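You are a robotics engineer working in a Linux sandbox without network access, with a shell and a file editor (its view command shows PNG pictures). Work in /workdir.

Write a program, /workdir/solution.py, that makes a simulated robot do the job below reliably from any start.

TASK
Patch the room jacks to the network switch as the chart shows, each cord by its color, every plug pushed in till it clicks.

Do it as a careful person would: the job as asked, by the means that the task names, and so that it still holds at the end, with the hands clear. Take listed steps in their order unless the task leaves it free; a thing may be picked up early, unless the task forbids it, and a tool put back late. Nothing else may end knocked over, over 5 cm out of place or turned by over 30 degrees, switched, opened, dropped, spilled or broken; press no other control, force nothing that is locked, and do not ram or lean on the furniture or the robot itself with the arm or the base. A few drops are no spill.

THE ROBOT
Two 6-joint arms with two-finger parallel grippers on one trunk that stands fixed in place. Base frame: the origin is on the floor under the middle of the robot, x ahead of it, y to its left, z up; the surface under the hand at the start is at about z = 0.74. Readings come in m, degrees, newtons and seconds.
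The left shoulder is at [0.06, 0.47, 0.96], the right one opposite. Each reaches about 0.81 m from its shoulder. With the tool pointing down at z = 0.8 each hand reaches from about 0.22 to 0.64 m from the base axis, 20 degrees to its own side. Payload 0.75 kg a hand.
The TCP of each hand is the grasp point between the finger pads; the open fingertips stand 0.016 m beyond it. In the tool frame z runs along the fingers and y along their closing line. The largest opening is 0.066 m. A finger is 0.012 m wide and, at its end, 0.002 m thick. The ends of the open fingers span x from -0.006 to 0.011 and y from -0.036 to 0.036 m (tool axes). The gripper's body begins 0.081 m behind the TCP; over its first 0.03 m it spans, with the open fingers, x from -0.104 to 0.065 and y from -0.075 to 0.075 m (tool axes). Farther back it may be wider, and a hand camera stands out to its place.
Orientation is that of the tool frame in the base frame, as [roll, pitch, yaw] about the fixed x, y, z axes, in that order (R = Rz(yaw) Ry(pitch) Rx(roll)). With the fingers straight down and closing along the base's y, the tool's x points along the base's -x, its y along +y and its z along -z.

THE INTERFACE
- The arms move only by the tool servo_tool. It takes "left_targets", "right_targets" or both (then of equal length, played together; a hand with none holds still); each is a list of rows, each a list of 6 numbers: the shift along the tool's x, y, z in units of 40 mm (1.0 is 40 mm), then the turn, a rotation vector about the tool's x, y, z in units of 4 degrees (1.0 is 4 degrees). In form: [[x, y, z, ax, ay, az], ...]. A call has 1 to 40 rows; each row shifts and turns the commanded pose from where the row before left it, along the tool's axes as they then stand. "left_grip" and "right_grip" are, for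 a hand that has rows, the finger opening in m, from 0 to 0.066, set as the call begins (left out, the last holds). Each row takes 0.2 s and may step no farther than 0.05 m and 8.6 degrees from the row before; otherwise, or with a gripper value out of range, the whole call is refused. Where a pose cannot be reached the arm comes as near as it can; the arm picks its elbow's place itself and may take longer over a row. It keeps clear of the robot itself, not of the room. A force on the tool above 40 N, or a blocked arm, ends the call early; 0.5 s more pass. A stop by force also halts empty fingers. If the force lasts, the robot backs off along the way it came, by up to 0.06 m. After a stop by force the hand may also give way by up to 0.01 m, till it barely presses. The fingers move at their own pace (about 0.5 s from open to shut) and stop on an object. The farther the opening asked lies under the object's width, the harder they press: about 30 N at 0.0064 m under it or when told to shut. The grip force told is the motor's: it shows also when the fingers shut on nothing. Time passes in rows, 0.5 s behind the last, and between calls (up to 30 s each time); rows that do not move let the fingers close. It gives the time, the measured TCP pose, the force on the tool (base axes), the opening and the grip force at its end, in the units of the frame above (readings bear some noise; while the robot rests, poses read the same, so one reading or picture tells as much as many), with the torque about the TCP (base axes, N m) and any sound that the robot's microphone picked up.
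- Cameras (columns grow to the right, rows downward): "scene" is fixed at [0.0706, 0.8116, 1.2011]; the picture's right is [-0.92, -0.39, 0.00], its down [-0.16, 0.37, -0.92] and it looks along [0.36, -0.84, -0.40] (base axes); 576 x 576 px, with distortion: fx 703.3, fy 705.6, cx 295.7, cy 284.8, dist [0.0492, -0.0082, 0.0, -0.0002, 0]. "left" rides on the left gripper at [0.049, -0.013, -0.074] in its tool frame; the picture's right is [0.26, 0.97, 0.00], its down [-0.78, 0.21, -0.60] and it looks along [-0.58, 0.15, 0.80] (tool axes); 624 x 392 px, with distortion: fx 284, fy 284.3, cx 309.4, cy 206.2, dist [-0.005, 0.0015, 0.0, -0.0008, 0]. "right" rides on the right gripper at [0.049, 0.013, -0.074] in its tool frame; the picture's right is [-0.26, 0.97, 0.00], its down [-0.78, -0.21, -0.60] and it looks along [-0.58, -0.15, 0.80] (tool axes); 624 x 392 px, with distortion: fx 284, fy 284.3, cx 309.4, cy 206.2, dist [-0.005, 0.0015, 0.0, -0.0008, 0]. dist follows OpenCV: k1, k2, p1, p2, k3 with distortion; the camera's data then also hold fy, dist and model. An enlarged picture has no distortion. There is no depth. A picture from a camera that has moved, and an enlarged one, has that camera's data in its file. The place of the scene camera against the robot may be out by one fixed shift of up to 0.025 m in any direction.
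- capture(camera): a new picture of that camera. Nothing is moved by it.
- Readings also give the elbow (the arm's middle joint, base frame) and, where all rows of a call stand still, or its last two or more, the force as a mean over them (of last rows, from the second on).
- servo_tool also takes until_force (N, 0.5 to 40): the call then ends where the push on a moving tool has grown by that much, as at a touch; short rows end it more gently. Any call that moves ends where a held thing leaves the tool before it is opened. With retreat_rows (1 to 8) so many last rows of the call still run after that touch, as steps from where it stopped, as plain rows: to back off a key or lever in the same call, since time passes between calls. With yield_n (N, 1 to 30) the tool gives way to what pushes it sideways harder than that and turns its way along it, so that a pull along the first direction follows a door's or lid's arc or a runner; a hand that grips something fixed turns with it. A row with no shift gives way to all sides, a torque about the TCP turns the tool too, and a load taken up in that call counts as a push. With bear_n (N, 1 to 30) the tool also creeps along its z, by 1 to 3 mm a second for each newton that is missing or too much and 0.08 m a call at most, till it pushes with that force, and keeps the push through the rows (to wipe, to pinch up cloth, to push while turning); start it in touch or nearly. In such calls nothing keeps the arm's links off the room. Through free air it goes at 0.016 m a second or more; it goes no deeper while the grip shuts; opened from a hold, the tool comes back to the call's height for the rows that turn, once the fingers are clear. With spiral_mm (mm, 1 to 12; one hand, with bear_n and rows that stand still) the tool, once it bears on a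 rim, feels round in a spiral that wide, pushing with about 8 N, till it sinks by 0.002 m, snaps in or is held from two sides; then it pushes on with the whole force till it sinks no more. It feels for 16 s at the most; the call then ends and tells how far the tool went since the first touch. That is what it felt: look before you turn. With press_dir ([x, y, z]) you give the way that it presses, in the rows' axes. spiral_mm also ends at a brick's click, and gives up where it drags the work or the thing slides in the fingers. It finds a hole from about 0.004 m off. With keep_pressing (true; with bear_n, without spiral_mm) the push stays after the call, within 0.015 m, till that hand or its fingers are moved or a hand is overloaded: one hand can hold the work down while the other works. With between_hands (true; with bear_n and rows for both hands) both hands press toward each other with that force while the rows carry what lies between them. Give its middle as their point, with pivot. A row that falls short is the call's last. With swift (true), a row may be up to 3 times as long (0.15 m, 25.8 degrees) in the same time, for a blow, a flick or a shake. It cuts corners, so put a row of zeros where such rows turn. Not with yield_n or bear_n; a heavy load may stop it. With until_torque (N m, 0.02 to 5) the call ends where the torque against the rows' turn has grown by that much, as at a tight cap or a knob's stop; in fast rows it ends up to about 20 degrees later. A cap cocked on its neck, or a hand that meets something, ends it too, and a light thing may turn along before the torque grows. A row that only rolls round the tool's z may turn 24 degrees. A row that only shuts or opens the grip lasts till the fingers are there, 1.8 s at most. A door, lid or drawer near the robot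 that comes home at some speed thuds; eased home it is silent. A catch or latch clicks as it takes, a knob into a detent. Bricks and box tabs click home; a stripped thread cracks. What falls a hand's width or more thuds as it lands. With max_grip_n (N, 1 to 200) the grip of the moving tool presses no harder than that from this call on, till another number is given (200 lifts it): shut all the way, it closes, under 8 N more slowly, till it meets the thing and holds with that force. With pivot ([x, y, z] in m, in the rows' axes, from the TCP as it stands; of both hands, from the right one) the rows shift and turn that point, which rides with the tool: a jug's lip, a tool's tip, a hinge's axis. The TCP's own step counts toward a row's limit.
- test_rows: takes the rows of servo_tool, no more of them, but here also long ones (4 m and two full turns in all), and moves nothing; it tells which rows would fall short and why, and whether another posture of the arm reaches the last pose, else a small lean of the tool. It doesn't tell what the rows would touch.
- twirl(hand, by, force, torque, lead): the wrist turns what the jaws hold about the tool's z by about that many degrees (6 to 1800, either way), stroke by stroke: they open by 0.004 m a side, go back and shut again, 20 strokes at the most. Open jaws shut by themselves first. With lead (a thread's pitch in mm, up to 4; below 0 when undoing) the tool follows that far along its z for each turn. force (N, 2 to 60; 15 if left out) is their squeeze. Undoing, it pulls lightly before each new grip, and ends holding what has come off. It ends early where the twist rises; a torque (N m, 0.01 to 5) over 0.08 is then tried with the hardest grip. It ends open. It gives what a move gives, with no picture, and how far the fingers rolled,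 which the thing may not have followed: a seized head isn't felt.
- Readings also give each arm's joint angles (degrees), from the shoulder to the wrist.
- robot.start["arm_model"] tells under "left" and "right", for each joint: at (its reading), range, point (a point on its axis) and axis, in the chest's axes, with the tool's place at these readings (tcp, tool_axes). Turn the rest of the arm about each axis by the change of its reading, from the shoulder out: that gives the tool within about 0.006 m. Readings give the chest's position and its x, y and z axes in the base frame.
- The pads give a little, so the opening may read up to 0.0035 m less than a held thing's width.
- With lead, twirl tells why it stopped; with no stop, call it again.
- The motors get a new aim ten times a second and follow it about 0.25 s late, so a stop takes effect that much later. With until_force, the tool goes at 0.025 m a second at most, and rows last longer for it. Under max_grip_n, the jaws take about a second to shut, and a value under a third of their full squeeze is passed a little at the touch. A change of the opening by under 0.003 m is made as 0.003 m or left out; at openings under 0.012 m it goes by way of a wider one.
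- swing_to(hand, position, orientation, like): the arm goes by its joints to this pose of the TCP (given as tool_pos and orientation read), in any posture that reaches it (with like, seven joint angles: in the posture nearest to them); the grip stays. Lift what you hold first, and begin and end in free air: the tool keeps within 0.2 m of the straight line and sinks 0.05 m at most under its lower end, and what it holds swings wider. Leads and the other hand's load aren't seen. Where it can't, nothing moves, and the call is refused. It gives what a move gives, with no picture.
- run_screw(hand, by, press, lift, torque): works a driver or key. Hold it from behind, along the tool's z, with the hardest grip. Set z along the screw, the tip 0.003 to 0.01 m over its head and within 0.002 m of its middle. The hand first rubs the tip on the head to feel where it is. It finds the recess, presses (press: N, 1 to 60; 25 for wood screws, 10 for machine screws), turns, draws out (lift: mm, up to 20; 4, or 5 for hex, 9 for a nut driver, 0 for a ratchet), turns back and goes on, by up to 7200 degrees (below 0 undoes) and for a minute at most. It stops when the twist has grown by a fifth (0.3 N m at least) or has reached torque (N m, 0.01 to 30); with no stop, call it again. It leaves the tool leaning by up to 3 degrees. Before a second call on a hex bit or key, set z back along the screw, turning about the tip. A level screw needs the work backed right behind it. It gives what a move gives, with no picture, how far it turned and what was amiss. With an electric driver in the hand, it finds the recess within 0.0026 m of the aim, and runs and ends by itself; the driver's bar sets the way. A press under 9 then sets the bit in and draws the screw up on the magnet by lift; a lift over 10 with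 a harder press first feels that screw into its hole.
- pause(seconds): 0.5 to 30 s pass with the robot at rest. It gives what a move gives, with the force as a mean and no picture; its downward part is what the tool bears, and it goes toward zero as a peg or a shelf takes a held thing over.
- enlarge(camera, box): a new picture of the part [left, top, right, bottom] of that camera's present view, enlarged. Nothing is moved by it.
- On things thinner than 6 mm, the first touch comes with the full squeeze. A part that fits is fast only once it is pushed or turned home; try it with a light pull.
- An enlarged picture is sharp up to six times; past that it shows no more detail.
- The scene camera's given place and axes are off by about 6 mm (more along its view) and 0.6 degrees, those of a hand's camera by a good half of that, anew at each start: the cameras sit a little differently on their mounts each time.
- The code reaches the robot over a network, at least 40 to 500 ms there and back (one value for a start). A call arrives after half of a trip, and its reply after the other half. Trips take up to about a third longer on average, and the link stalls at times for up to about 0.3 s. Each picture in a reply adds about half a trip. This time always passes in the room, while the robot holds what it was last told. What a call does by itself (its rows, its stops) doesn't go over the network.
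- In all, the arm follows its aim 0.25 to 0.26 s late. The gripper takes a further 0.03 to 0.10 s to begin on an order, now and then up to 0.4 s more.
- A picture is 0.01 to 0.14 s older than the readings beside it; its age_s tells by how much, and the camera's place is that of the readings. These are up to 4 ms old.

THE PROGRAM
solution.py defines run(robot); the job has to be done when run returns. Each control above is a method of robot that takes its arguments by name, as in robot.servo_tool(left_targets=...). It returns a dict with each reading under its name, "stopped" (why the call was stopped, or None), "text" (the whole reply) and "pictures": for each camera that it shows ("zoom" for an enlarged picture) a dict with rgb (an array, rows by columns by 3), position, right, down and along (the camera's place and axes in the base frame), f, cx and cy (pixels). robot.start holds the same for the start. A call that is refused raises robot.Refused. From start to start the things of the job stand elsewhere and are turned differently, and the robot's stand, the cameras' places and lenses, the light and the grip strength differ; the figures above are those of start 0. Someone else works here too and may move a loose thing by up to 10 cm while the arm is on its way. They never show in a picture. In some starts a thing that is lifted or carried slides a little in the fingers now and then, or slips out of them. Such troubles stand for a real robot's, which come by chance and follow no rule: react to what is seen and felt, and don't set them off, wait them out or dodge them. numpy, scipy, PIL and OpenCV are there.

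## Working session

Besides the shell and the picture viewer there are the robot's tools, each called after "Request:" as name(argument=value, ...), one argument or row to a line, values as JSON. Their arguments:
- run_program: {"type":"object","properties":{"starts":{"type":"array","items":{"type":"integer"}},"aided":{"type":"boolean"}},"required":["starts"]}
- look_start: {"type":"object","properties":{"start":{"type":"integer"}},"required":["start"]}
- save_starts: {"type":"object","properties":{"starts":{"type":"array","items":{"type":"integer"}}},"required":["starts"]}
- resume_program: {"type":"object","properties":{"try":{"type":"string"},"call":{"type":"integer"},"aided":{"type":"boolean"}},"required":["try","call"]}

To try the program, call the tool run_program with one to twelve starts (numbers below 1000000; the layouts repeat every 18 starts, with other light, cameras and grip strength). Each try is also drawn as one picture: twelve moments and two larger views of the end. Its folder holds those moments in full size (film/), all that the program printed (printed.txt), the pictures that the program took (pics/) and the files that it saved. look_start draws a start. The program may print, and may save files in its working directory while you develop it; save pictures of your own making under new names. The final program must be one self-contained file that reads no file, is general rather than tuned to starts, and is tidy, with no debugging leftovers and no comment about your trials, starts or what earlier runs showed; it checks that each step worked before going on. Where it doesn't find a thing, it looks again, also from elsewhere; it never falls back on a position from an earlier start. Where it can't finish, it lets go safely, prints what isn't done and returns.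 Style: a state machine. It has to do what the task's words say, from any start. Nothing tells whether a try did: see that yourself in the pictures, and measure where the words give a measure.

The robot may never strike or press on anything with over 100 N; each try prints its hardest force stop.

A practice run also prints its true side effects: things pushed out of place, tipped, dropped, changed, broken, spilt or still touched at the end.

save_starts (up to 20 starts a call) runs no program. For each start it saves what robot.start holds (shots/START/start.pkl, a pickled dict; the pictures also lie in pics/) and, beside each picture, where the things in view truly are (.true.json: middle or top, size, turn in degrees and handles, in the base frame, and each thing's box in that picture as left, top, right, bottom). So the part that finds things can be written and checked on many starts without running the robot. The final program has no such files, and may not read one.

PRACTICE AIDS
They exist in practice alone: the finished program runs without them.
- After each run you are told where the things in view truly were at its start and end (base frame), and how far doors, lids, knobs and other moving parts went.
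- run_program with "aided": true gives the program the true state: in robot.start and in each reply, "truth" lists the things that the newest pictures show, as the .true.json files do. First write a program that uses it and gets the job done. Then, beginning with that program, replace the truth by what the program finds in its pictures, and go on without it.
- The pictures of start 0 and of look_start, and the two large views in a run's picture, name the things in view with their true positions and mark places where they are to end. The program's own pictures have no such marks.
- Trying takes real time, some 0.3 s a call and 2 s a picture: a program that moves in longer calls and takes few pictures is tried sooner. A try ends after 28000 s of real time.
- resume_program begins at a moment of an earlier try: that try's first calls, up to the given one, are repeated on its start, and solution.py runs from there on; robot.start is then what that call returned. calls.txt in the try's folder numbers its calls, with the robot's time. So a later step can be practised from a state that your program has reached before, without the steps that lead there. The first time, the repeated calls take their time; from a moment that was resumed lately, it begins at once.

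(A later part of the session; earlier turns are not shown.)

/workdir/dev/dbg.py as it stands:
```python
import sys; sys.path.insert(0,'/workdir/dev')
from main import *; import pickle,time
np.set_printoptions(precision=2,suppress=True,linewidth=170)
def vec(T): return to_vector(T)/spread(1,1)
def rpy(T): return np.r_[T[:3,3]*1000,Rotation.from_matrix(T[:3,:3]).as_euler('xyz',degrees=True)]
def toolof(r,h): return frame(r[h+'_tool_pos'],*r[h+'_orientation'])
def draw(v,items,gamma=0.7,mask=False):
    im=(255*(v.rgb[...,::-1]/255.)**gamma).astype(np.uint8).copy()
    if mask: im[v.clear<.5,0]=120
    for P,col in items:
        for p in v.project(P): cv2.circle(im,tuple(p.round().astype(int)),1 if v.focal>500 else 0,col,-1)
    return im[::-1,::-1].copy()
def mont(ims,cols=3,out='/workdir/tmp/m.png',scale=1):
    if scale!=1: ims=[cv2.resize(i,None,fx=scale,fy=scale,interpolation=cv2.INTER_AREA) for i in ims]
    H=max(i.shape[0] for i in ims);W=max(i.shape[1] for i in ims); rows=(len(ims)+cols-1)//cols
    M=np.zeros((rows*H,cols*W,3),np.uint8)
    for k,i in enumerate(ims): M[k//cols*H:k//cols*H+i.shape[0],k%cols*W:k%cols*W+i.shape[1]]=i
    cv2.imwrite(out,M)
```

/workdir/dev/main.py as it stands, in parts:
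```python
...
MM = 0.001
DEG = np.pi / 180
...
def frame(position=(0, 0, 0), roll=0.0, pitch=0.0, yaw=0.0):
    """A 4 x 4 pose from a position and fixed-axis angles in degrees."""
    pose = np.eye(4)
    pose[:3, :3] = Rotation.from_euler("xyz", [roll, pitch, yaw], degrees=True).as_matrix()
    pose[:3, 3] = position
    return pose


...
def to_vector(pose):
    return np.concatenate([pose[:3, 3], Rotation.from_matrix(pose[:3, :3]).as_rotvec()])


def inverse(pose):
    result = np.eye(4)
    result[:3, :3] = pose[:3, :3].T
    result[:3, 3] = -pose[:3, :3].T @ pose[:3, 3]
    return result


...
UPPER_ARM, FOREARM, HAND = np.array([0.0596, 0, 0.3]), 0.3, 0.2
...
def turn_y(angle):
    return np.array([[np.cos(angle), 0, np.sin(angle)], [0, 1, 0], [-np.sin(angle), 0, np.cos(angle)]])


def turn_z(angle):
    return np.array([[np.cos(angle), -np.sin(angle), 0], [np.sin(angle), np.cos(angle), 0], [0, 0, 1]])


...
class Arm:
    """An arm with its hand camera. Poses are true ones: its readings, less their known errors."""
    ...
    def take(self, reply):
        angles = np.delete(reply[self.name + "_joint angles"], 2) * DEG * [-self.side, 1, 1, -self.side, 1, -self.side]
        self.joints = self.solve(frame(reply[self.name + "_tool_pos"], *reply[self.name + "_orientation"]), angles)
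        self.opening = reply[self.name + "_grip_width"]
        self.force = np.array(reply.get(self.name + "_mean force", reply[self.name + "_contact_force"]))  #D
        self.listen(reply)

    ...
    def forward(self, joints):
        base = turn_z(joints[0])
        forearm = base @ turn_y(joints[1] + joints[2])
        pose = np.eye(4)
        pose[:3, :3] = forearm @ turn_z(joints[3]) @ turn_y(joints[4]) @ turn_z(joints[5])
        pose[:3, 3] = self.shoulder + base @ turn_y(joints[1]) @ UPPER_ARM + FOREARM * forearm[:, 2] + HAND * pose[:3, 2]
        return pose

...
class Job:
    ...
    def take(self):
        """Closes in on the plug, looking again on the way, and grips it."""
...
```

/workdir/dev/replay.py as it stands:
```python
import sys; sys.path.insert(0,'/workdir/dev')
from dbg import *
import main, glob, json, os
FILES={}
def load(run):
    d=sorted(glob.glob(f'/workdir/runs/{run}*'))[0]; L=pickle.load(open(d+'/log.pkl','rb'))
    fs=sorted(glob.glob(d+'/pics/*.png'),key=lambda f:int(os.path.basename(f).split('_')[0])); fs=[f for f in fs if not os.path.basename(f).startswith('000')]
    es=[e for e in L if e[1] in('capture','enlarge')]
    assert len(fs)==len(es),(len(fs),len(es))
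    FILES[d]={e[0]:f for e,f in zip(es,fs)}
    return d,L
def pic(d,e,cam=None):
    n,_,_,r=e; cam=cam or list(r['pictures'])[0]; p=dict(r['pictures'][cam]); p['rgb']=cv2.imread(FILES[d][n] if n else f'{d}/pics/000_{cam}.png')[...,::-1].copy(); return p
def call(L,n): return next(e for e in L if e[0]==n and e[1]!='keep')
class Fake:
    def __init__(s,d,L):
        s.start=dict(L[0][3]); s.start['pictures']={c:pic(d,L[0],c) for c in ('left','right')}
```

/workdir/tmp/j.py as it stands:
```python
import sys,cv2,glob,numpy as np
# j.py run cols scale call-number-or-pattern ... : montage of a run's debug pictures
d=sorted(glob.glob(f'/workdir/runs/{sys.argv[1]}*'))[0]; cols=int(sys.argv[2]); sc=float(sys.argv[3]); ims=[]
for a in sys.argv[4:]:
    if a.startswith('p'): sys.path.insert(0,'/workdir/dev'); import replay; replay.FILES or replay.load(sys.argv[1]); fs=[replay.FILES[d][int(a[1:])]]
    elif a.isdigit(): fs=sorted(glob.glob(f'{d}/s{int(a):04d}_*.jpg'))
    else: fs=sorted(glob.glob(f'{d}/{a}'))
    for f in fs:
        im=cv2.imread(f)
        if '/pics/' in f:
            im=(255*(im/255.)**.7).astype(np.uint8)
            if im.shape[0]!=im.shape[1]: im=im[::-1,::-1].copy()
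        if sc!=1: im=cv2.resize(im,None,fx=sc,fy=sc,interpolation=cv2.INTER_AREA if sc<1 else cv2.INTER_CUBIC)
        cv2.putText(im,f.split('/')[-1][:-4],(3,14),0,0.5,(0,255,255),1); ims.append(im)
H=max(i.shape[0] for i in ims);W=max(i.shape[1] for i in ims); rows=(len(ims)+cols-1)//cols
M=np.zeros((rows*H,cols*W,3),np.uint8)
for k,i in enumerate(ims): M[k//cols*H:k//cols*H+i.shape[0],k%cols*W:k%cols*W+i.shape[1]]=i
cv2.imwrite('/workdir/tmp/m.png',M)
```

```bash
cd /workdir && mkdir -p tmp/keep22 && cd runs/022_start0 && ls s*_scan.jpg | head -70 | tr '\n' ' '; ls pics | wc -l; ls pics | head; cd /workdir; python3 tmp/j.py 022 3 0.8 's0024_scan*' 's0081_scan*' 's0114_scan*' 's0167_scan*' 's0221_scan*' 's036?_scan*' 's041?_scan*' 's048?_scan*' 's053?_scan*'
```

```text
s0024_scan.jpg s0030_scan.jpg s0034_scan.jpg s0081_scan.jpg s0086_scan.jpg s0090_scan.jpg s0114_scan.jpg s0119_scan.jpg s0123_scan.jpg s0167_scan.jpg s0171_scan.jpg s0175_scan.jpg s0180_scan.jpg s0182_scan.jpg s0184_scan.jpg s0187_scan.jpg s0189_scan.jpg s0191_scan.jpg s0194_scan.jpg s0196_scan.jpg s0198_scan.jpg s0221_scan.jpg s0225_scan.jpg s0229_scan.jpg s0234_scan.jpg s0236_scan.jpg s0238_scan.jpg s0241_scan.jpg s0243_scan.jpg s0245_scan.jpg s0248_scan.jpg s0251_scan.jpg s0253_scan.jpg s0365_scan.jpg s0368_scan.jpg s0372_scan.jpg s0377_scan.jpg s0379_scan.jpg s0381_scan.jpg s0384_scan.jpg s0386_scan.jpg s0388_scan.jpg s0391_scan.jpg s0394_scan.jpg s0396_scan.jpg s0417_scan.jpg s0420_scan.jpg s0424_scan.jpg s0429_scan.jpg s0432_scan.jpg s0434_scan.jpg s0482_scan.jpg s0485_scan.jpg s0488_scan.jpg s0493_scan.jpg s0495_scan.jpg s0497_scan.jpg s0500_scan.jpg s0502_scan.jpg s0504_scan.jpg s0507_scan.jpg s0510_scan.jpg s0512_scan.jpg s0538_scan.jpg s0541_scan.jpg s0546_scan.jpg s0560_scan.jpg s0563_scan.jpg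 s0566_scan.jpg s0571_scan.jpg 14262
000_left.json
000_left.png
000_right.json
000_right.png
000_scene.json
000_scene.png
004_left.json
004_left.png
006_left.json
006_left.png
```

View /workdir/tmp/m.png

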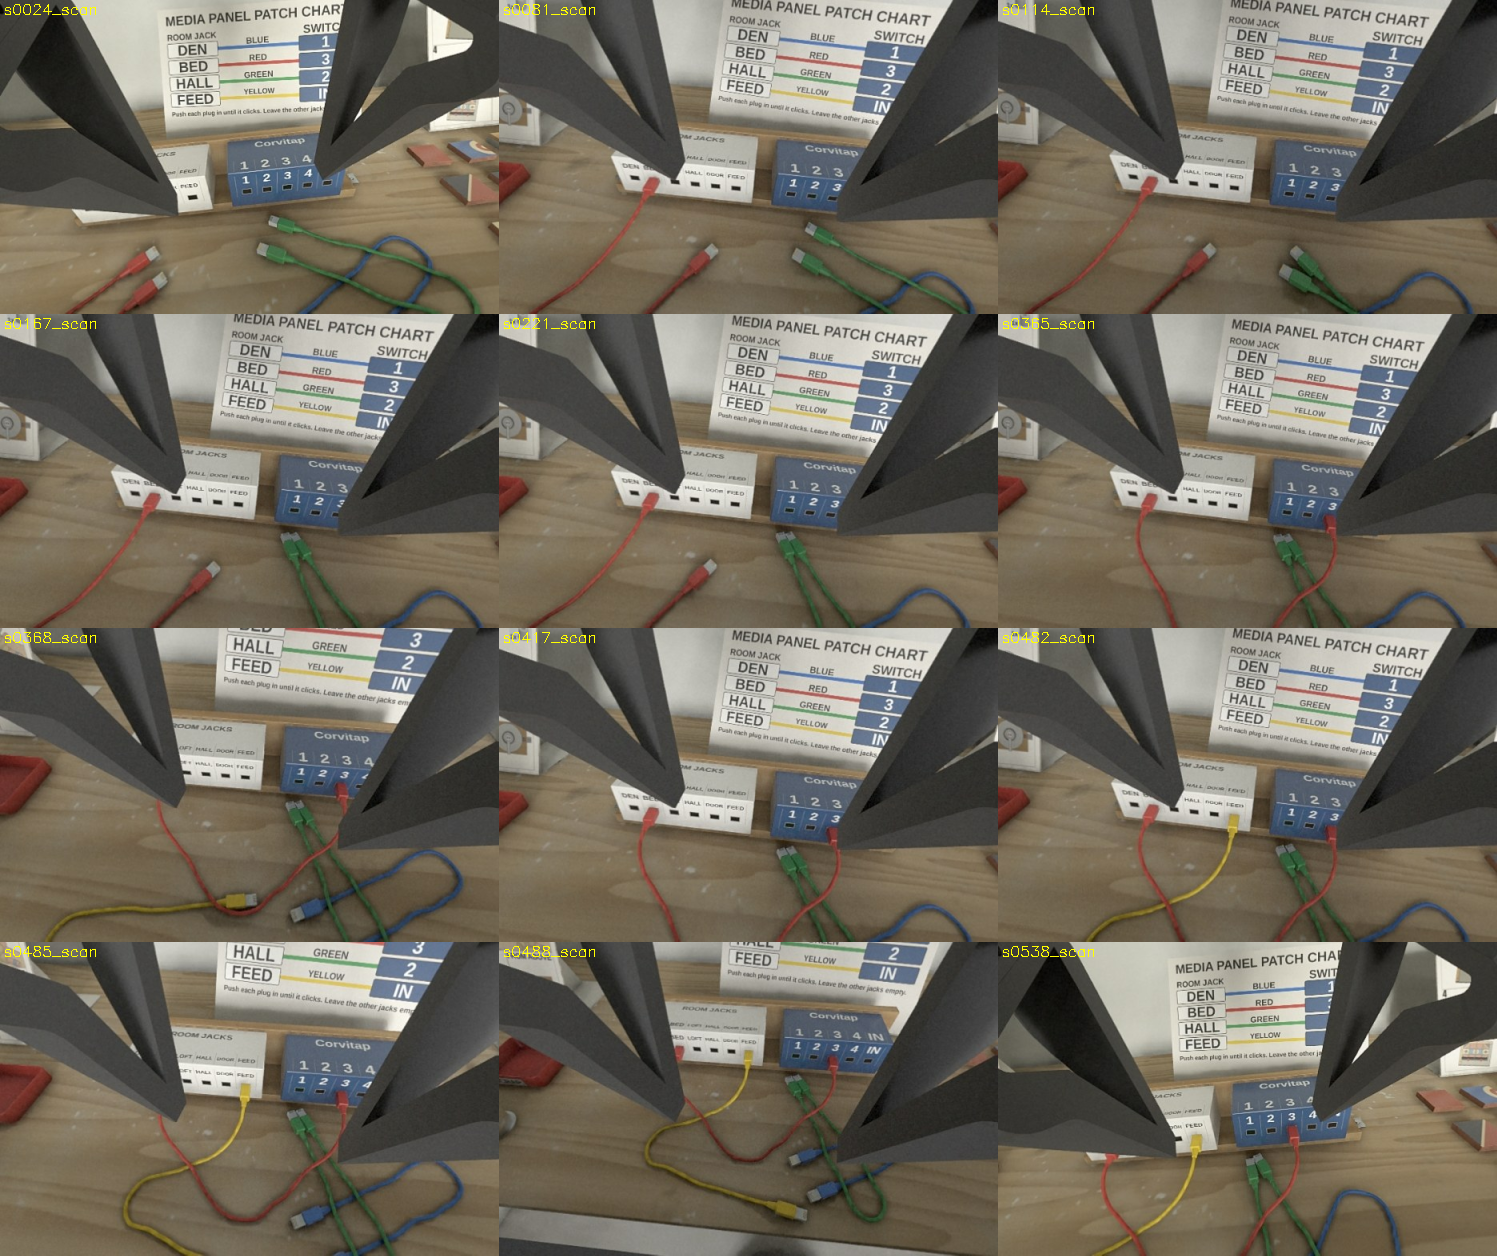

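```bash
cd /workdir && awk -F'[][]' '($2>=253 && $2<=362)' runs/022_start0/log.txt | grep -v "travel\|settle\|!! \['stops so far: [0-9]*, the hardest at [0-9]* N'\]$" | cut -c1-170 | head -120
```

```text
[253]   panel right [ 2.5  5.9 -2.   0.7 -1.5  0.5] 0.98 330
[253]    calib misfit right [ -1.2  -1.6 -10.6   0.5   1.6   0.5]
[253] STATE choose
[253] PLAN left red [-80.7  50.  -40.9   0.   -0.8 -36.9] jack 8 grasp [  0. -18.   0.] rest None 5.6
[253] STATE take
[257]   sight plug [-1.1  2.6  2.2 -0.4  0.7  0.3] 0.87 0.98
[261]   sight plug [ 0.2 -0.3 -0.2 -0.6  0.1 -0. ] 0.86 0.95
[266]   sight plug [ 0.7 -0.1  0.2 -0.4 -0.7 -0.2] 0.89 0.93
[266]   before closing [ 0.9 -0.7  0.5 -0.3  0.7 -0.2] [ 9.1 -6.3 -8.7]
[267]   closed 0.0129 [ 8.21 -9.02 -3.33]
[267] STATE carry
[269]   held [ 1.   0.1  1.  -0.1 -0.2 -0.5] 0.87
[271]   panel left [-3.3 -0.4  6.3  0.6 -5.4  1.8] 0.92 73
[271]    calib misfit left [-0.9  2.5 -0.4  1.2  5.4  1.7]
[271] STATE aim
[274]   held [ 1.2  0.1  0.9 -0.1 -0.3 -0.7] 0.89
[277]   jack [ 2.6  0.1 -1.   0.2  0.5  0.6] 0.82 127
[280]   jack [0.6 0.6 0.1 0.1 0.1 0.1] 0.58 87
[281]   held [ 1.1  0.1  1.  -0.1 -0.3 -0.6] 0.89
[281] STATE push
[282]   tip -5 [-4.3  1.  -0.2 -0.1 -0.1 -0.1] [-13.  20.   1.] False
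[283]   tip -2 [-2.2  0.  -0.9 -0.1 -0.1 -0.1] [-14.  22.   2.] False
[284]   tip 1 [-0.9 -1.3 -0.1 -0.  -0.  -0.2] [-16.  22.   4.] False
[285]   tip 3 [-0.8 -1.4 -0.1 -0.   0.2 -0.1] [-18.  24.   6.] False
[286]   tip 3 N [-0.7 -1.4 -0.1  0.   0.2 -0. ] [-10.   8.   5.] False
[287]   tip 6 N [-0.6 -1.3 -0.2  0.1  0.1 -0. ] [-8. -3.  7.] False
[288] STATE aim
[291]   held [ 1.2  0.1  0.9 -0.  -0.4 -0.5] 0.89
[294]   jack [-0.  -0.1 -0.5  0.   0.6 -0.2] 0.76 115
[297]   jack [ 0.2 -0.   0.2 -0.1  0.1  0.1] 0.55 77
[298]   held [ 1.1  0.1  1.  -0.1 -0.4 -0.4] 0.89
[298] STATE push
[299]   tip -5 [-4.5 -1.3 -0.1  0.  -0.1 -0.3] [-13.  20.   3.] False
[300]   tip -2 [-1.8 -0.  -0.2  0.1 -0.  -0.2] [-13.  20.   2.] False
[301]   tip 1 [-0.  -0.5  1.5 -0.  -0.  -0.3] [-15.  22.   2.] False
[302]   tip 3 [ 0.3 -0.6  1.5 -0.   0.2 -0.3] [-16.  22.   4.] False
[303]   tip 3 N [ 0.3 -0.7  1.4  0.1  0.3 -0.2] [-17.  20.   5.] False
[304]   tip 6 N [ 0.4 -0.7  1.4  0.1  0.3  0. ] [-19.  16.   6.] False
[305] STATE aim
[308]   held [ 1.2  0.2  1.2  0.  -1.5 -0.3] 0.9
[311]   jack [-1.5 -0.3  1.1 -0.2  0.5 -0.6] 0.66 93
[314]   jack [-0.4 -0.4  0.1  0.1  0.1 -0. ] 0.56 81
[315]   held [ 1.1  0.1  1.3 -0.  -1.4 -0.3] 0.89
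[315] STATE push
[316]   tip -5 [-4.9  0.   0.8 -0.3 -0.1  0.1] [-13.  21.   2.] False
[317]   tip -2 [-2.  -0.7  0.9 -0.3 -0.1  0.1] [-14.  21.   2.] False
[318]   tip 1 [ 0.7 -0.9 -0.2  0.1  0.4  0. ] [-11.  17.   2.] False
[319]   tip 3 [ 1.5 -0.5 -0.3 -0.   0.1 -0.1] [ 15. -25.  -5.] False
[320]   tip 3 N [ 2.4  0.2 -0.3  0.1  0.2 -0.1] [-9.  9.  2.] False
[321]   tip 6 N [ 2.6  0.3 -0.2  0.3  0.3 -0.3] [-18.  16.   4.] False
[322] STATE aim
[325]   held [ 1.3  0.2  1.6 -0.  -3.3 -0.3] 0.9
[328]   jack [ 1.5  0.4 -1.2 -0.   0.3 -0.1] 0.82 120
[331]   jack [ 0.2  0.   0.3 -0.2  0.1 -0.1] 0.82 120
[332]   held [ 1.2  0.2  1.6  0.1 -3.3 -0.3] 0.84
[332] STATE push
[333]   tip -5 [-3.7 -0.2 -0.5 -0.3  0.   0.2] [-12.  17.   3.] False
[334]   tip -2 [-2.4 -0.7 -0.7  0.1  0.   0.2] [-14.  21.   2.] False
[335]   tip 1 [-0.7 -0.6 -0.6 -0.  -0.1  0.2] [-16.  21.   4.] False
[336]   tip 3 [-0.5 -0.9 -0.4 -0.2  0.4 -0.2] [-17.  23.   4.] False
[337]   tip 3 N [-0.4 -0.9 -0.4 -0.1  0.3 -0.2] [-9.  6.  5.] False
[338]   tip 6 N [-0.3 -0.8 -0.4 -0.1  0.3 -0.1] [-16.  13.   4.] False
[339] STATE aim
[342]   held [ 1.2  0.2  1.6  0.  -3.3 -0.3] 0.84
[345]   jack [-3.6 -0.6  2.3  0.   0.1 -0.4] 0.87 104
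[348]   jack [-0.3 -0.3  0.3  0.   0.1 -0.1] 0.87 116
[349]   held [ 1.6  0.2  1.7  0.  -6.6 -0.7] 0.8
[349] STATE push
[350]   tip -5 [-5.8  1.2 -1.3  0.1 -0.2 -0. ] [-16.  22.   2.] False
[351]   tip -2 [-0.6  0.2  0.8  0.  -0.1 -0. ] [-15.  22.   1.] False
[352]   tip 1 [ 1.9  0.5  0.9  0.1 -0.1 -0. ] [-15.  21.   1.] False
[353]   tip 3 [ 3.4 -0.8  1.1 -0.2  0.2 -0. ] [-9. 12.  5.] False
[354]   tip 3 N [ 6.4  0.6  0.5 -0.1 -0.2  0.1] [ 2. -7.  4.] False
[355]   tip 6 N [ 9.2  0.7  0.4 -0.1 -0.4 -0.4] [-20.  20.   1.] False
[356]   tip 9 N [10.5  0.7  0.   0.2 -0.3 -0.1] [-26.  23.   3.] False
[357]   tip 12 N [12.3  0.6  0.1  0.1 -0.4 -0.1] [-30.  23.   3.] False
[358]   tip 15 N [14.8  0.6 -0.1  0.2 -0.5 -0.1] [-32.  22.   2.] False
[359]   !! ['heard: snap', 'stops so far: 4, the hardest at 40 N', 'stopped in row 2 (left hand): the force on the tool passed its limit at 40 N (the readings are from af
[359] SETBACK push the left arm's move was cut short
[359] STATE recover
[359] STATE release
[362] STATE survey
```

```bash
cd /workdir && awk -F'[][]' '($2>=512 && $2<=557) || ($2>=1082 && $2<=1122)' runs/022_start0/log.txt | grep -v "settle\|calib\|!! \['stops so far: [0-9]*, the hardest at [0-9]* N'\]$" | cut -c1-260 | head -120
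```

```text
[512]   panel right [ 3.7  5.5  0.4  0.8 -2.   0.3] 0.95 278
[512] STATE choose
[512] PLAN right blue [-164.3  -59.6  -40.2    0.     1.1  114.3] jack 6 grasp [  0. -18.   0.] rest [-187.    -0.   -43.6    0.     0.    84.3] 10.5
[512] STATE take
[513]    travel right miss [8.3 0.2 3.8] lag [ 0.13  0.78  1.43  1.67 -0.29 -1.25] [2. 4. 5.]
[515]   sight plug [ -6.8 -15.6   5.3   1.2  -3.4   0.1] 0.68 0.97
[516]    travel right miss [10.4  3.1  6.2] lag [ 0.19  0.47  1.24  1.66 -0.7  -1.42] [-10. -15.   4.]
[521]   sight plug [-9.8  2.2 11.7  3.7  1.6  0.9] 0.88 0.89
[522]    travel right miss [7.3 3.7 6.2] lag [ 0.34  0.31  1.36  1.07 -0.3  -0.57] [-11. -17.   3.]
[527]   sight plug [ 0.2 -2.9 -1.   3.5  0.2 -2.1] 0.9 0.91
[527]   before closing [-3.  -0.2 -2.3 -0.1 -0.5 -2.2] [-0.3 -0.7 -6.2]
[530]   closed 0.0129 [ 7.16 10.18  5.74]
[530] STATE lay_down
[531]    travel right miss [11.2  4.9 15.8] lag [ 0.56  1.33  0.84  1.9  -0.66 -0.73] [ -8. -20.  12.]
[534]   !! ['stops so far: 6, the hardest at 43 N', 'stopped in row 1 (right hand): the force on the tool passed its limit at 40 N (the readings are from after the stop); the commanded pose is now the measured one']
[534] SETBACK lay_down the right arm's move was cut short
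[534] STATE recover
[535]    travel right miss [-4.6 -2.7 -7.8] lag [-0.37 -2.05  0.43  0.62 -0.05 -0.74] [ 8. 18. -8.]
[535] STATE survey
[536]    travel right miss [ 1.5 -1.9 -3.5] lag [-0.19 -1.95 -0.35  0.01 -0.15  0.01] [-1. -2. -8.]
[537]    travel right miss [-1.4  0.7 -0.4] lag [-0.06  0.34 -0.06  0.02 -0.1   0.19] [ -8. -26.  -6.]
[538]   panel right [-6.  -6.6  0.6 -0.9 -0.1 -1.3] 0.87 292
[539]   plug green [-29.8 -71.2 -37.7   0.9   4.3  20.6] 0.92 0.89
[540]    travel right miss [-4.1  2.3 -0. ] lag [-0.45  0.05  0.56  0.11 -0.43 -0.09] [-11. -27.  -7.]
[541]   panel right [ 0.7 -1.4  3.  -0.2  0.  -0.1] 0.85 296
[542]   plug blue [-202.9    3.8  -30.4   -8.2   -2.3  113.4] 0.78 0.92
[543]   plug green [-35.  -51.8 -34.1   1.6   5.4   6.7] 0.94 0.94
[544]   plug yellow [-192.2  160.6  -48.    -2.6   -2.    89.9] 0.11 0.29
[545]    travel right miss [-1.6  1.2 -2.7] lag [-0.14 -2.24  1.    0.33 -0.49  0.05] [ 8. 30.  6.]
[546]   panel right [ 1.2 -0.9 -4.7 -0.6  0.1 -0.1] 0.86 426
[547]   plug blue [-222.5  -66.5  -22.5    5.    -1.1   98.6] 0.8 0.8
[548]   plug yellow [-235.3  -53.2  -20.9   -3.7   -2.4 -102.6] 0.93 0.84
[548] STATE choose
[548] PLAN left yellow [-235.3  -53.2  -20.9    0.    -2.4 -102.6] jack 10 grasp [  0. -18.   0.] rest [-135.  -180.   -43.6    0.     0.   -72.6] 10.4
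[548] STATE take
[549]    travel right miss [-4.1  0.5  4.1] lag [ 0.71 -0.2  -0.96 -1.14  0.19  1.  ] [ 2.  1. -8.]
[550]    travel left miss [ 1.9 -0.  -0. ] lag [-0.13  0.79 -0.12 -0.04  1.02 -0.41] [ 2. -1.  6.]
[552]   sight plug [ -3.3   4.5 -18.4   0.1   1.9   0.8] 0.93 0.97
[553]    travel left miss [ 1.8 -0.6  0.6] lag [-0.15  0.79 -0.66 -0.18  0.59 -0.14] [-5. 11.  6.]
[555]   sight plug [ 0.1 -0.8  0.2 -0.2  0.7 -0.1] 0.94 0.97
[556]   !! ["left hand out of reach, approached as far as the arm can: row 3 (row 3: the arm would meet the robot's body; short by 0.007 m and 0.0 degrees)", 'stops so far: 6, the hardest at 43 N']
[556] SETBACK take the left arm's move was cut short
[556] STATE recover
[557]    travel left miss [-0.3 -3.1 -4.5] lag [ 0.48 -2.71  0.93 -0.41  0.42  0.12] [  6. -12.  -8.]
[557] STATE survey
[1082]   plug yellow [-260.3  -20.   -35.4    0.4   -3.4 -157.5] 0.27 0.46
[1082] STATE choose
[1082] PLAN left green [-76.4   8.1 -43.5   0.    3.9   2.7] jack 3 grasp [  0. -18.   0.] rest [-96.  180.  -43.6   0.    0.    2.7] 13.0
[1082] STATE take
[1083]    travel right miss [-5.5  2.8 -0.5] lag [ 0.04  1.69 -1.45 -0.97  0.26  0.3 ] [-8. -0. -6.]
[1084]    travel left miss [ 1.5 -0.6  0.5] lag [ 0.27 -0.81  1.62  0.06 -0.97 -0.27] [ 2. -3.  5.]
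[1086]   sight plug [-0.7 -1.6  4.1 -1.   1.1  0.2] 0.81 0.95
[1087]    travel left miss [ 1.4 -1.1  2.3] lag [ 0.19 -0.6   0.66  0.25 -0.84 -0.48] [-7. 10.  5.]
[1092]   sight plug [ 0.7 -0.1 -0.2 -0.8  0.2  0.1] 0.84 0.95
[1093]    travel left miss [-1.1 -1.5  1.6] lag [ 0.56 -0.43  0.47 -0.24 -0.77  0.2 ] [-8.  8.  5.]
[1098]   sight plug [ 0.1 -0.4  0.1 -0.8  0.1 -0.1] 0.92 0.96
[1098]   before closing [ 2.  -2.3  3.8 -0.1  0.1  0.3] [ 7.8 -9.9 -6. ]
[1101]   closed 0.0129 [-0.64  1.66 -2.72]
[1101] STATE lay_down
[1102]    travel left miss [ 0.2 -2.8  5.9] lag [ 0.49  0.51  0.44  1.84 -0.89 -1.97] [-16.   7.  22.]
[1105]   !! ['stops so far: 7, the hardest at 43 N', 'stopped in row 1 (left hand): the force on the tool passed its limit at 40 N (the readings are from after the stop); the commanded pose is now the measured one']
[1105] SETBACK lay_down the left arm's move was cut short
[1105] STATE recover
[1106]    travel left miss [-3.7  3.6  2.9] lag [ 0.01 -1.68  0.46  0.4  -0.08 -0.1 ] [10. -8. -9.]
[1106] STATE survey
[1107]    travel left miss [-3.8  4.   0.8] lag [ 0.07 -1.74 -0.58 -0.08  0.49  0.05] [ -0.  -1. -11.]
[1108]   !! ['heard: thud', 'stops so far: 7, the hardest at 43 N']
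[1108]    travel left miss [-2.   5.3 -0.4] lag [-0.01  0.02 -0.58 -0.17  0.04  0.4 ] [-6. 12. -5.]
[1109]   panel left [-0.7  0.1  0.4  0.2 -0.1  0.2] 0.87 370
[1110]   plug green [-81.3 229.3 -40.3   4.6   4.3 101.2] 0.45 0.84
[1111]   plug green [ -0.7 -89.2 -41.8   3.9   2.1 -54. ] 0.57 0.94
[1112]    travel left miss [-2.8  4.   1. ] lag [ 0.08  0.08 -0.52  0.05  0.11 -0.03] [-9. 13. -5.]
[1113]   panel left [-0.2  0.4  0.2 -0.   0.3 -0.1] 0.89 367
[1114]   plug blue [-179.5   -2.3  -40.1   -5.2    0.6  118.8] 0.69 0.75
[1115]   plug green [-82.3 226.6 -38.4   3.7  11.5  95.6] 0.52 0.85
[1116]    travel left miss [1.6 3.6 1. ] lag [-0.34 -2.11  0.95 -0.01 -0.91 -0.21] [  7. -15.   3.]
[1117]   panel left [-0.4  0.8 -0.5  0.3  0.   0.3] 0.87 470
[1118]   plug blue [-230.8  -58.7  -39.2    0.5   -0.7  122.2] 0.86 0.85
[1119]   plug yellow [-248.7  -49.6  -41.8   -1.    -2.3 -113.9] 0.85 0.82
[1119] STATE choose
[1119] PLAN right blue [-230.8  -58.7  -39.2    0.    -0.7  122.2] jack 0 grasp [  0. -18.   0.] rest [-200.   -40.   -43.6    0.     0.    92.2] 8.0
[1119] STATE take
[1120]    travel left miss [-5.6 -0.1 -1.3] lag [ 0.13  0.26 -0.65  0.05  0.19  0.3 ] [-9.  0. -7.]
[1121]   !! ["right hand out of reach, approached as far as the arm can: row 19 (row 19: the arm would meet the robot's body; short by 0.016 m and 0.0 degrees)", 'stops so far: 7, the hardest at 43 N']
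[1121] SETBACK take the right arm's move was cut short
[1121] STATE recover
[1121] STATE survey
[1122]    travel right miss [ -1.3  -2.8 -10.5] lag [-0.04 -2.71 -0.85  0.    0.34  0.24] [ 0. -0. -9.]
```

```bash
cd /workdir && awk -F'[][]' '($2>=270 && $2<=336)' runs/022_start0/log.txt | grep  "travel\|tip" | cut -c1-170 | head -70; python3 - <<'E'
import sys; sys.path.insert(0,'/workdir/dev')
import replay, numpy as np
d,L=replay.load('021')
r=[e for e in L if e[1]=='servo_tool'][20][3]
print(r['text']); print(r.keys())
E
```

```text
[270]    travel left miss [-2.3  3.3 -2. ] lag [-0.09  0.42 -0.13 -0.05 -0.52 -0.17] [-8. 14.  4.]
[272]    travel left miss [-0.5  0.2 -0.7] lag [-0.21  0.32 -0.05  0.38 -0.52 -0.37] [-10.  18.   5.]
[275]    travel left miss [-1.2 -0.6 -0.4] lag [ 0.25  0.33 -0.16 -0.27 -0.08  0.09] [-12.  20.   2.]
[278]    travel left miss [-0.5  0.4  0.3] lag [ 0.13  0.42 -0.15  0.21 -0.26 -0.18] [-12.  20.   2.]
[282]    travel left miss [ 0.7  1.1 -0.1] lag [ 0.02  0.62 -0.62  0.17  0.27  0.05] [-13.  20.   1.]
[282]   tip -5 [-4.3  1.  -0.2 -0.1 -0.1 -0.1] [-13.  20.   1.] False
[283]    travel left miss [-0.2  0.1 -0.9] lag [ 0.1   0.64 -0.79 -0.29  0.45  0.29] [-14.  22.   2.]
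[283]   tip -2 [-2.2  0.  -0.9 -0.1 -0.1 -0.1] [-14.  22.   2.] False
[284]    travel left miss [-1.8 -1.3 -0.2] lag [ 0.32  0.64 -0.73 -0.16  0.25  0.23] [-16.  22.   4.]
[284]   tip 1 [-0.9 -1.3 -0.1 -0.  -0.  -0.2] [-16.  22.   4.] False
[285]    travel left miss [-3.7 -1.5 -0.3] lag [ 0.44  0.76 -0.94  0.01  0.19  0.38] [-18.  24.   6.]
[285]   tip 3 [-0.8 -1.4 -0.1 -0.   0.2 -0.1] [-18.  24.   6.] False
[286]   tip 3 N [-0.7 -1.4 -0.1  0.   0.2 -0. ] [-10.   8.   5.] False
[287]   tip 6 N [-0.6 -1.3 -0.2  0.1  0.1 -0. ] [-8. -3.  7.] False
[289]    travel left miss [ 0.7 -0.6  0.6] lag [-0.25 -2.24  0.46  0.14 -0.29 -0.52] [ 14. -22.  -7.]
[292]    travel left miss [ 0.8 -0.  -1.1] lag [ 0.01  0.39 -0.4  -0.07  0.17  0.25] [-12.  19.   3.]
[295]    travel left miss [-0.2 -0.9 -0.7] lag [ 0.18  0.17 -0.11 -0.31 -0.08  0.13] [-13.  20.   1.]
[299]    travel left miss [ 0.5 -1.2 -0.1] lag [ 0.17  0.03  0.12 -0.18  0.03 -0.13] [-13.  20.   3.]
[299]   tip -5 [-4.5 -1.3 -0.1  0.  -0.1 -0.3] [-13.  20.   3.] False
[300]    travel left miss [ 0.2 -0.  -0.2] lag [ 0.14  0.06 -0.01 -0.13  0.08 -0.16] [-13.  20.   2.]
[300]   tip -2 [-1.8 -0.  -0.2  0.1 -0.  -0.2] [-13.  20.   2.] False
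[301]    travel left miss [-1.1 -0.6  1.4] lag [ 0.26  0.32 -0.21 -0.09  0.09 -0.08] [-15.  22.   2.]
[301]   tip 1 [-0.  -0.5  1.5 -0.  -0.  -0.3] [-15.  22.   2.] False
[302]    travel left miss [-2.8 -0.7  1.3] lag [ 0.35  0.46 -0.47  0.09  0.1  -0.05] [-16.  22.   4.]
[302]   tip 3 [ 0.3 -0.6  1.5 -0.   0.2 -0.3] [-16.  22.   4.] False
[303]   tip 3 N [ 0.3 -0.7  1.4  0.1  0.3 -0.2] [-17.  20.   5.] False
[304]   tip 6 N [ 0.4 -0.7  1.4  0.1  0.3  0. ] [-19.  16.   6.] False
[306]    travel left miss [ 0.9 -0.7  0.7] lag [-0.27 -2.39  0.8   0.28 -0.63 -0.42] [ 14. -24.  -6.]
[309]    travel left miss [-0.2  1.1  3.1] lag [ 0.18  0.59 -0.44 -0.33 -0.04 -0.  ] [-13.  21.   2.]
[312]    travel left miss [0.6 0.4 0.4] lag [ 0.1   0.4  -0.27 -0.13  0.03  0.12] [-13.  20.   2.]
[316]    travel left miss [ 0.1  0.1 -0.1] lag [ 0.09  0.54 -0.6  -0.1   0.43  0.3 ] [-13.  21.   2.]
[316]   tip -5 [-4.9  0.   0.8 -0.3 -0.1  0.1] [-13.  21.   2.] False
[317]    travel left miss [ 0.  -0.7 -0. ] lag [ 0.11  0.51 -0.53 -0.07  0.45  0.28] [-14.  21.   2.]
[317]   tip -2 [-2.  -0.7  0.9 -0.3 -0.1  0.1] [-14.  21.   2.] False
[318]    travel left miss [-0.1 -0.9 -1.1] lag [ 0.08  0.08  0.22  0.33 -0.19 -0.24] [-11.  17.   2.]
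[318]   tip 1 [ 0.7 -0.9 -0.2  0.1  0.4  0. ] [-11.  17.   2.] False
[319]    travel left miss [-1.4 -0.6 -1.2] lag [ 0.24 -2.3   0.22  0.13 -0.3  -0.04] [ 15. -25.  -5.]
[319]   tip 3 [ 1.5 -0.5 -0.3 -0.   0.1 -0.1] [ 15. -25.  -5.] False
[320]   tip 3 N [ 2.4  0.2 -0.3  0.1  0.2 -0.1] [-9.  9.  2.] False
[321]   tip 6 N [ 2.6  0.3 -0.2  0.3  0.3 -0.3] [-18.  16.   4.] False
[323]    travel left miss [ 0.7 -0.8  0.1] lag [-0.29 -2.41  0.73  0.4  -0.5  -0.68] [ 15. -23.  -6.]
[326]    travel left miss [-0.7 -0.  -0.4] lag [ 0.14  0.37 -0.29  0.05 -0.02  0.05] [-14.  21.   2.]
[329]    travel left miss [-0.7 -0.3 -0.1] lag [ 0.27  0.41 -0.41 -0.33  0.12  0.44] [-14.  21.   2.]
[333]    travel left miss [ 1.3 -0.1  0.4] lag [ 0.06  0.41 -0.31  0.05 -0.32  0.13] [-12.  17.   3.]
[333]   tip -5 [-3.7 -0.2 -0.5 -0.3  0.   0.2] [-12.  17.   3.] False
[334]    travel left miss [-0.3 -0.8  0.2] lag [ 0.22  0.21  0.1   0.09 -0.25  0.29] [-14.  21.   2.]
[334]   tip -2 [-2.4 -0.7 -0.7  0.1  0.   0.2] [-14.  21.   2.] False
[335]    travel left miss [-1.7 -0.7  0.2] lag [ 0.39  0.39 -0.32 -0.25 -0.46  0.57] [-16.  21.   4.]
[335]   tip 1 [-0.7 -0.6 -0.6 -0.  -0.1  0.2] [-16.  21.   4.] False
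[336]    travel left miss [-3.4 -1.   0.4] lag [ 0.37  0.59 -0.56  0.37  0.06 -0.01] [-17.  23.   4.]
[336]   tip 3 [-0.5 -0.9 -0.4 -0.2  0.4 -0.2] [-17.  23.   4.] FalseTraceback (most recent call last):
  File "<stdin>", line 3, in <module>
  File "/workdir/dev/replay.py", line 6, in load
    d=sorted(glob.glob(f'/workdir/runs/{run}*'))[0]; L=pickle.load(open(d+'/log.pkl','rb'))
                                                                   ~~~~^^^^^^^^^^^^^^^^^^^
FileNotFoundError: [Errno 2] No such file or directory: '/workdir/runs/021_start0/log.pkl'
```

```bash
cd /workdir && ls runs/*/log.pkl | tr '\n' ' '; python3 - <<'E'
import pickle,glob
f=sorted(glob.glob('/workdir/runs/01[89]*/log.pkl')+glob.glob('/workdir/runs/02*/log.pkl'))
for x in f:
    L=pickle.load(open(x,'rb')); print(x,len(L))
L=pickle.load(open(f[0],'rb'))
r=[e for e in L if e[1]=='servo_tool'][20][3]
print(r['text']); print(r.keys()); print(r['left_tool_pos'],r['left_joint angles'])
E
```

```text
runs/003_start0/log.pkl runs/004_start0/log.pkl runs/005_start0/log.pkl runs/006_start12/log.pkl runs/006_start16/log.pkl runs/006_start2/log.pkl runs/007_start0/log.pkl runs/008_start0/log.pkl runs/009_start0/log.pkl runs/010_start0/log.pkl runs/011_start0/log.pkl runs/012_start0/log.pkl runs/013_start0/log.pkl runs/016_start0/log.pkl runs/016_start1/log.pkl runs/016_start2/log.pkl runs/016_start3/log.pkl runs/016_start4/log.pkl runs/016_start5/log.pkl runs/016_start6/log.pkl runs/016_start7/log.pkl runs/016_start8/log.pkl runs/017_start10/log.pkl runs/017_start11/log.pkl runs/017_start12/log.pkl runs/017_start13/log.pkl runs/017_start14/log.pkl runs/017_start15/log.pkl runs/017_start16/log.pkl runs/017_start17/log.pkl runs/017_start9/log.pkl Traceback (most recent call last):
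  File "<stdin>", line 5, in <module>
IndexError: list index out of range
```

```bash
cd /workdir && python3 - <<'E'
import pickle,glob
for x in sorted(glob.glob('/workdir/runs/0[01]*/log.pkl')):
    L=pickle.load(open(x,'rb')); print(x.split('/')[-2],len(L),sum(e[1]=='servo_tool' for e in L),end='; ')
L=pickle.load(open('/workdir/runs/013_start0/log.pkl','rb'))
e=[e for e in L if e[1]=='servo_tool'][20]; r=e[3]
print(e[2]); print(r['text']); print(r.keys()); print(r['left_tool_pos'],r['left_joint angles'])
E
cat dev/kin.py | head -40; ls runs
```

```text
import numpy as np, pickle
from scipy.spatial.transform import Rotation as Rot
def rot(axis,deg):
    return Rot.from_rotvec(np.asarray(axis,float)*np.radians(deg)).as_matrix()
class Kin:
    def __init__(s,start,h):
        m=start['arm_model'][h]; idx=[0,1,3,4,5,6]
        s.at=np.array(m['at'])[idx]; s.rng=np.array(m['range'])[idx]
        s.pt=np.array(m['point'])[idx]+start['chest position']; s.ax=np.array(m['axis'])[idx]
        s.ax/=np.linalg.norm(s.ax,axis=1)[:,None]
        s.tcp=np.array(m['tcp'])+start['chest position']; s.R=np.array(m['tool_axes']).T
    def fk(s,q):
        R=np.eye(3);t=np.zeros(3);axs=[];pts=[]
        for a,p,d in zip(s.ax,s.pt,q-s.at):
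            axs.append(R@a);pts.append(R@p+t)
            Q=rot(a,d); t=t+R@(p-Q@p); R=R@Q
        return R@s.tcp+t,R@s.R,np.array(axs),np.array(pts)
if __name__=='__main__':
    np.set_printoptions(precision=4,suppress=True)
    st=pickle.load(open('shots/0/start.pkl','rb'))
    for h in ('left','right'):
        k=Kin(st,h); p,R,ax,pt=k.fk(np.zeros(6)); print(h,p,R,ax,pt,sep='\n')
    L=pickle.load(open('runs/003_start0/log.pkl','rb'))
    for r in L:
        if 'right_tool_pos' in r:
            q=np.array(r['right_joint angles'])[[0,1,3,4,5,6]]
            p,R,_,_=k.fk(q); Rm=Rot.from_euler('xyz',r['right_orientation'],degrees=True).as_matrix()
            print(q,p-r['right_tool_pos'],np.degrees(Rot.from_matrix(R@Rm.T).as_rotvec()))
    print(L[2].keys(), L[0].keys())
    print(L[2].get('truth'))
002_start1
003_start0
004_start0
005_start0
006_start12
006_start16
006_start2
007_start0
008_start0
009_start0
010_start0
011_start0
012_start0
013_start0
014_start0
015_start0
016_start0
016_start1
016_start2
016_start3
016_start4
016_start5
016_start6
016_start7
016_start8
017_start10
017_start11
017_start12
017_start13
017_start14
017_start15
017_start16
017_start17
017_start9
018_start0
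019_start0
020_start0
021_start0
022_start0Traceback (most recent call last):
  File "<stdin>", line 3, in <module>
  File "<stdin>", line 3, in <genexpr>
KeyError: 1
```

```bash
cd /workdir && python3 - <<'E'
import pickle,glob
for x in sorted(glob.glob('/workdir/runs/0[01]*/log.pkl')):
    L=pickle.load(open(x,'rb'))
    if isinstance(L[0],dict): continue
    print(x.split('/')[-2],len(L),sum(e[1]=='servo_tool' for e in L),end='; ')
L=pickle.load(open('/workdir/runs/013_start0/log.pkl','rb'))
e=[e for e in L if e[1]=='servo_tool'][20]; r=e[3]
print(e[2]); print(r['text']); print(r.keys()); print(r['left_tool_pos'],r['left_joint angles'])
E
```

```text
007_start0 188 132; 008_start0 148 147; 009_start0 73 37; 010_start0 9 4; 011_start0 93 19; 012_start0 159 76; 013_start0 83 35; 016_start0 35 14; 016_start1 8 4; 016_start2 8 4; 016_start3 8 4; 016_start4 35 14; 016_start5 8 4; 016_start6 8 4; 016_start7 35 14; 016_start8 39 16; 017_start10 8 4; 017_start11 37 15; 017_start12 35 14; 017_start13 35 14; 017_start14 35 14; 017_start15 8 4; 017_start16 8 4; 017_start17 8 4; 017_start9 39 16; {'left_targets': [[-0.07548775744695146, -0.039541294985158404, 0.027222772471596768, 0.10674763198963957, -0.04469662784363884, 0.0166356928211084], [0.0, 0.0, 0.0, 0.0, 0.0, 0.0]]}
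t: 47.8
left_tool_pos: [0.4386, 0.2664, 0.8049]
left_orientation: [-178.9, 18.3, -176.9]
left_contact_force: [-10.2, 6.2, 4.5]
left_torque: [0.24, 0.17, 0.05]
left_grip_width: 0.0129
left_grasp_force: 30.0
left_joint angles: [32.8, 22.7, 0.0, 114.3, -20.2, 28.9, 52.2]
left_elbow: [0.2039, 0.3779, 1.2139]
right_tool_pos: [0.277, -0.3808, 1.0009]
right_orientation: [179.0, 0.4, 179.8]
right_contact_force: [2.0, 1.2, -0.4]
right_torque: [-0.03, 0.01, -0.01]
right_grip_width: 0.0659
right_grasp_force: 0.1
right_joint angles: [21.7, -22.9, 0.0, 124.3, 0.8, 78.0, 21.7]
right_elbow: [0.0019, -0.4931, 1.259]
left joints allow a turn about the tool's z of: [220.0, -120.0]
chest position: [0.0002, -0.0002, 0.96]
chest axes: [[1.0, 0.0, 0.0], [0.0, 1.0, 0.0], [0.0, 0.0, 1.0]]
dict_keys(['stopped', 'text', 't', 'left_tool_pos', 'left_orientation', 'left_contact_force', 'left_torque', 'left_grip_width', 'left_grasp_force', 'left_joint angles', 'left_elbow', 'right_tool_pos', 'right_orientation', 'right_contact_force', 'right_torque', 'right_grip_width', 'right_grasp_force', 'right_joint angles', 'right_elbow', "left joints allow a turn about the tool's z of", 'chest position', 'chest axes', 'truth', 'pictures'])
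[0.4386, 0.2664, 0.8049] [32.8, 22.7, 0.0, 114.3, -20.2, 28.9, 52.2]
```

```bash
cd /workdir && cat > tmp/u1.py <<'E'
import sys; sys.path.insert(0,'/workdir/dev')
from main import *
import pickle, replay
np.set_printoptions(precision=3,suppress=True,linewidth=200)
for run in ('007','008','012'):
    d,L=replay.load(run)
    for name in ('left','right'):
        a=Arm.__new__(Arm); a.name=name; a.side=1 if name=='left' else -1; st=L[0][3]
        a.shoulder=np.add(st["chest position"], st["arm_model"][name]["point"][1]).round(2); a.clicked=False
        D=[];P=[];E=[]
        for e in L:
            if e[1]!='servo_tool' or name+'_targets' not in e[2]: continue
            r=e[3]; a.take(r)
            ang=np.delete(r[name+"_joint angles"],2)*DEG*[-a.side,1,1,-a.side,1,-a.side]
            D.append((a.joints-ang)/DEG)
            T=frame(r[name+"_tool_pos"],*r[name+"_orientation"]); F=a.forward(ang)
            P.append(np.r_[(T-F)[:3,3]/MM, to_vector(inverse(F)@T)[3:]/DEG])
            el=a.shoulder+turn_z(ang[0])@turn_y(ang[1])@UPPER_ARM
            E.append((np.array(r[name+'_elbow'])-el)/MM)
        if len(D)>5:
            print(run,name,len(D),'joint diff mean',np.mean(D,0),'sd',np.std(D,0)); print('   pose diff mean',np.mean(P,0),'sd',np.std(P,0),' elbow',np.mean(E,0),np.std(E,0))
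E
python3 tmp/u1.py
```

```text
007 left 131 joint diff mean [-0.017 -0.057  0.045  0.092  0.021 -0.149] sd [0.039 0.038 0.046 0.128 0.057 0.131]
   pose diff mean [-0.08   0.065  0.289  0.001 -0.045 -0.053] sd [0.239 0.284 0.266 0.056 0.041 0.056]  elbow [-0.031 -0.001  0.008] [0.33  0.313 0.297]
008 left 146 joint diff mean [-0.02  -0.043  0.025  0.066  0.023 -0.12 ] sd [0.036 0.034 0.046 0.073 0.051 0.085]
   pose diff mean [-0.055  0.047  0.248 -0.008 -0.045 -0.054] sd [0.23  0.258 0.283 0.048 0.044 0.055]  elbow [-0.039  0.057  0.065] [0.318 0.336 0.3  ]
012 left 75 joint diff mean [-0.011 -0.054  0.03   0.054 -0.005 -0.095] sd [0.034 0.033 0.044 0.086 0.045 0.099]
   pose diff mean [-0.011  0.022  0.293  0.    -0.047 -0.042] sd [0.216 0.238 0.226 0.036 0.044 0.054]  elbow [-0.043  0.     0.016] [0.346 0.294 0.295]
```

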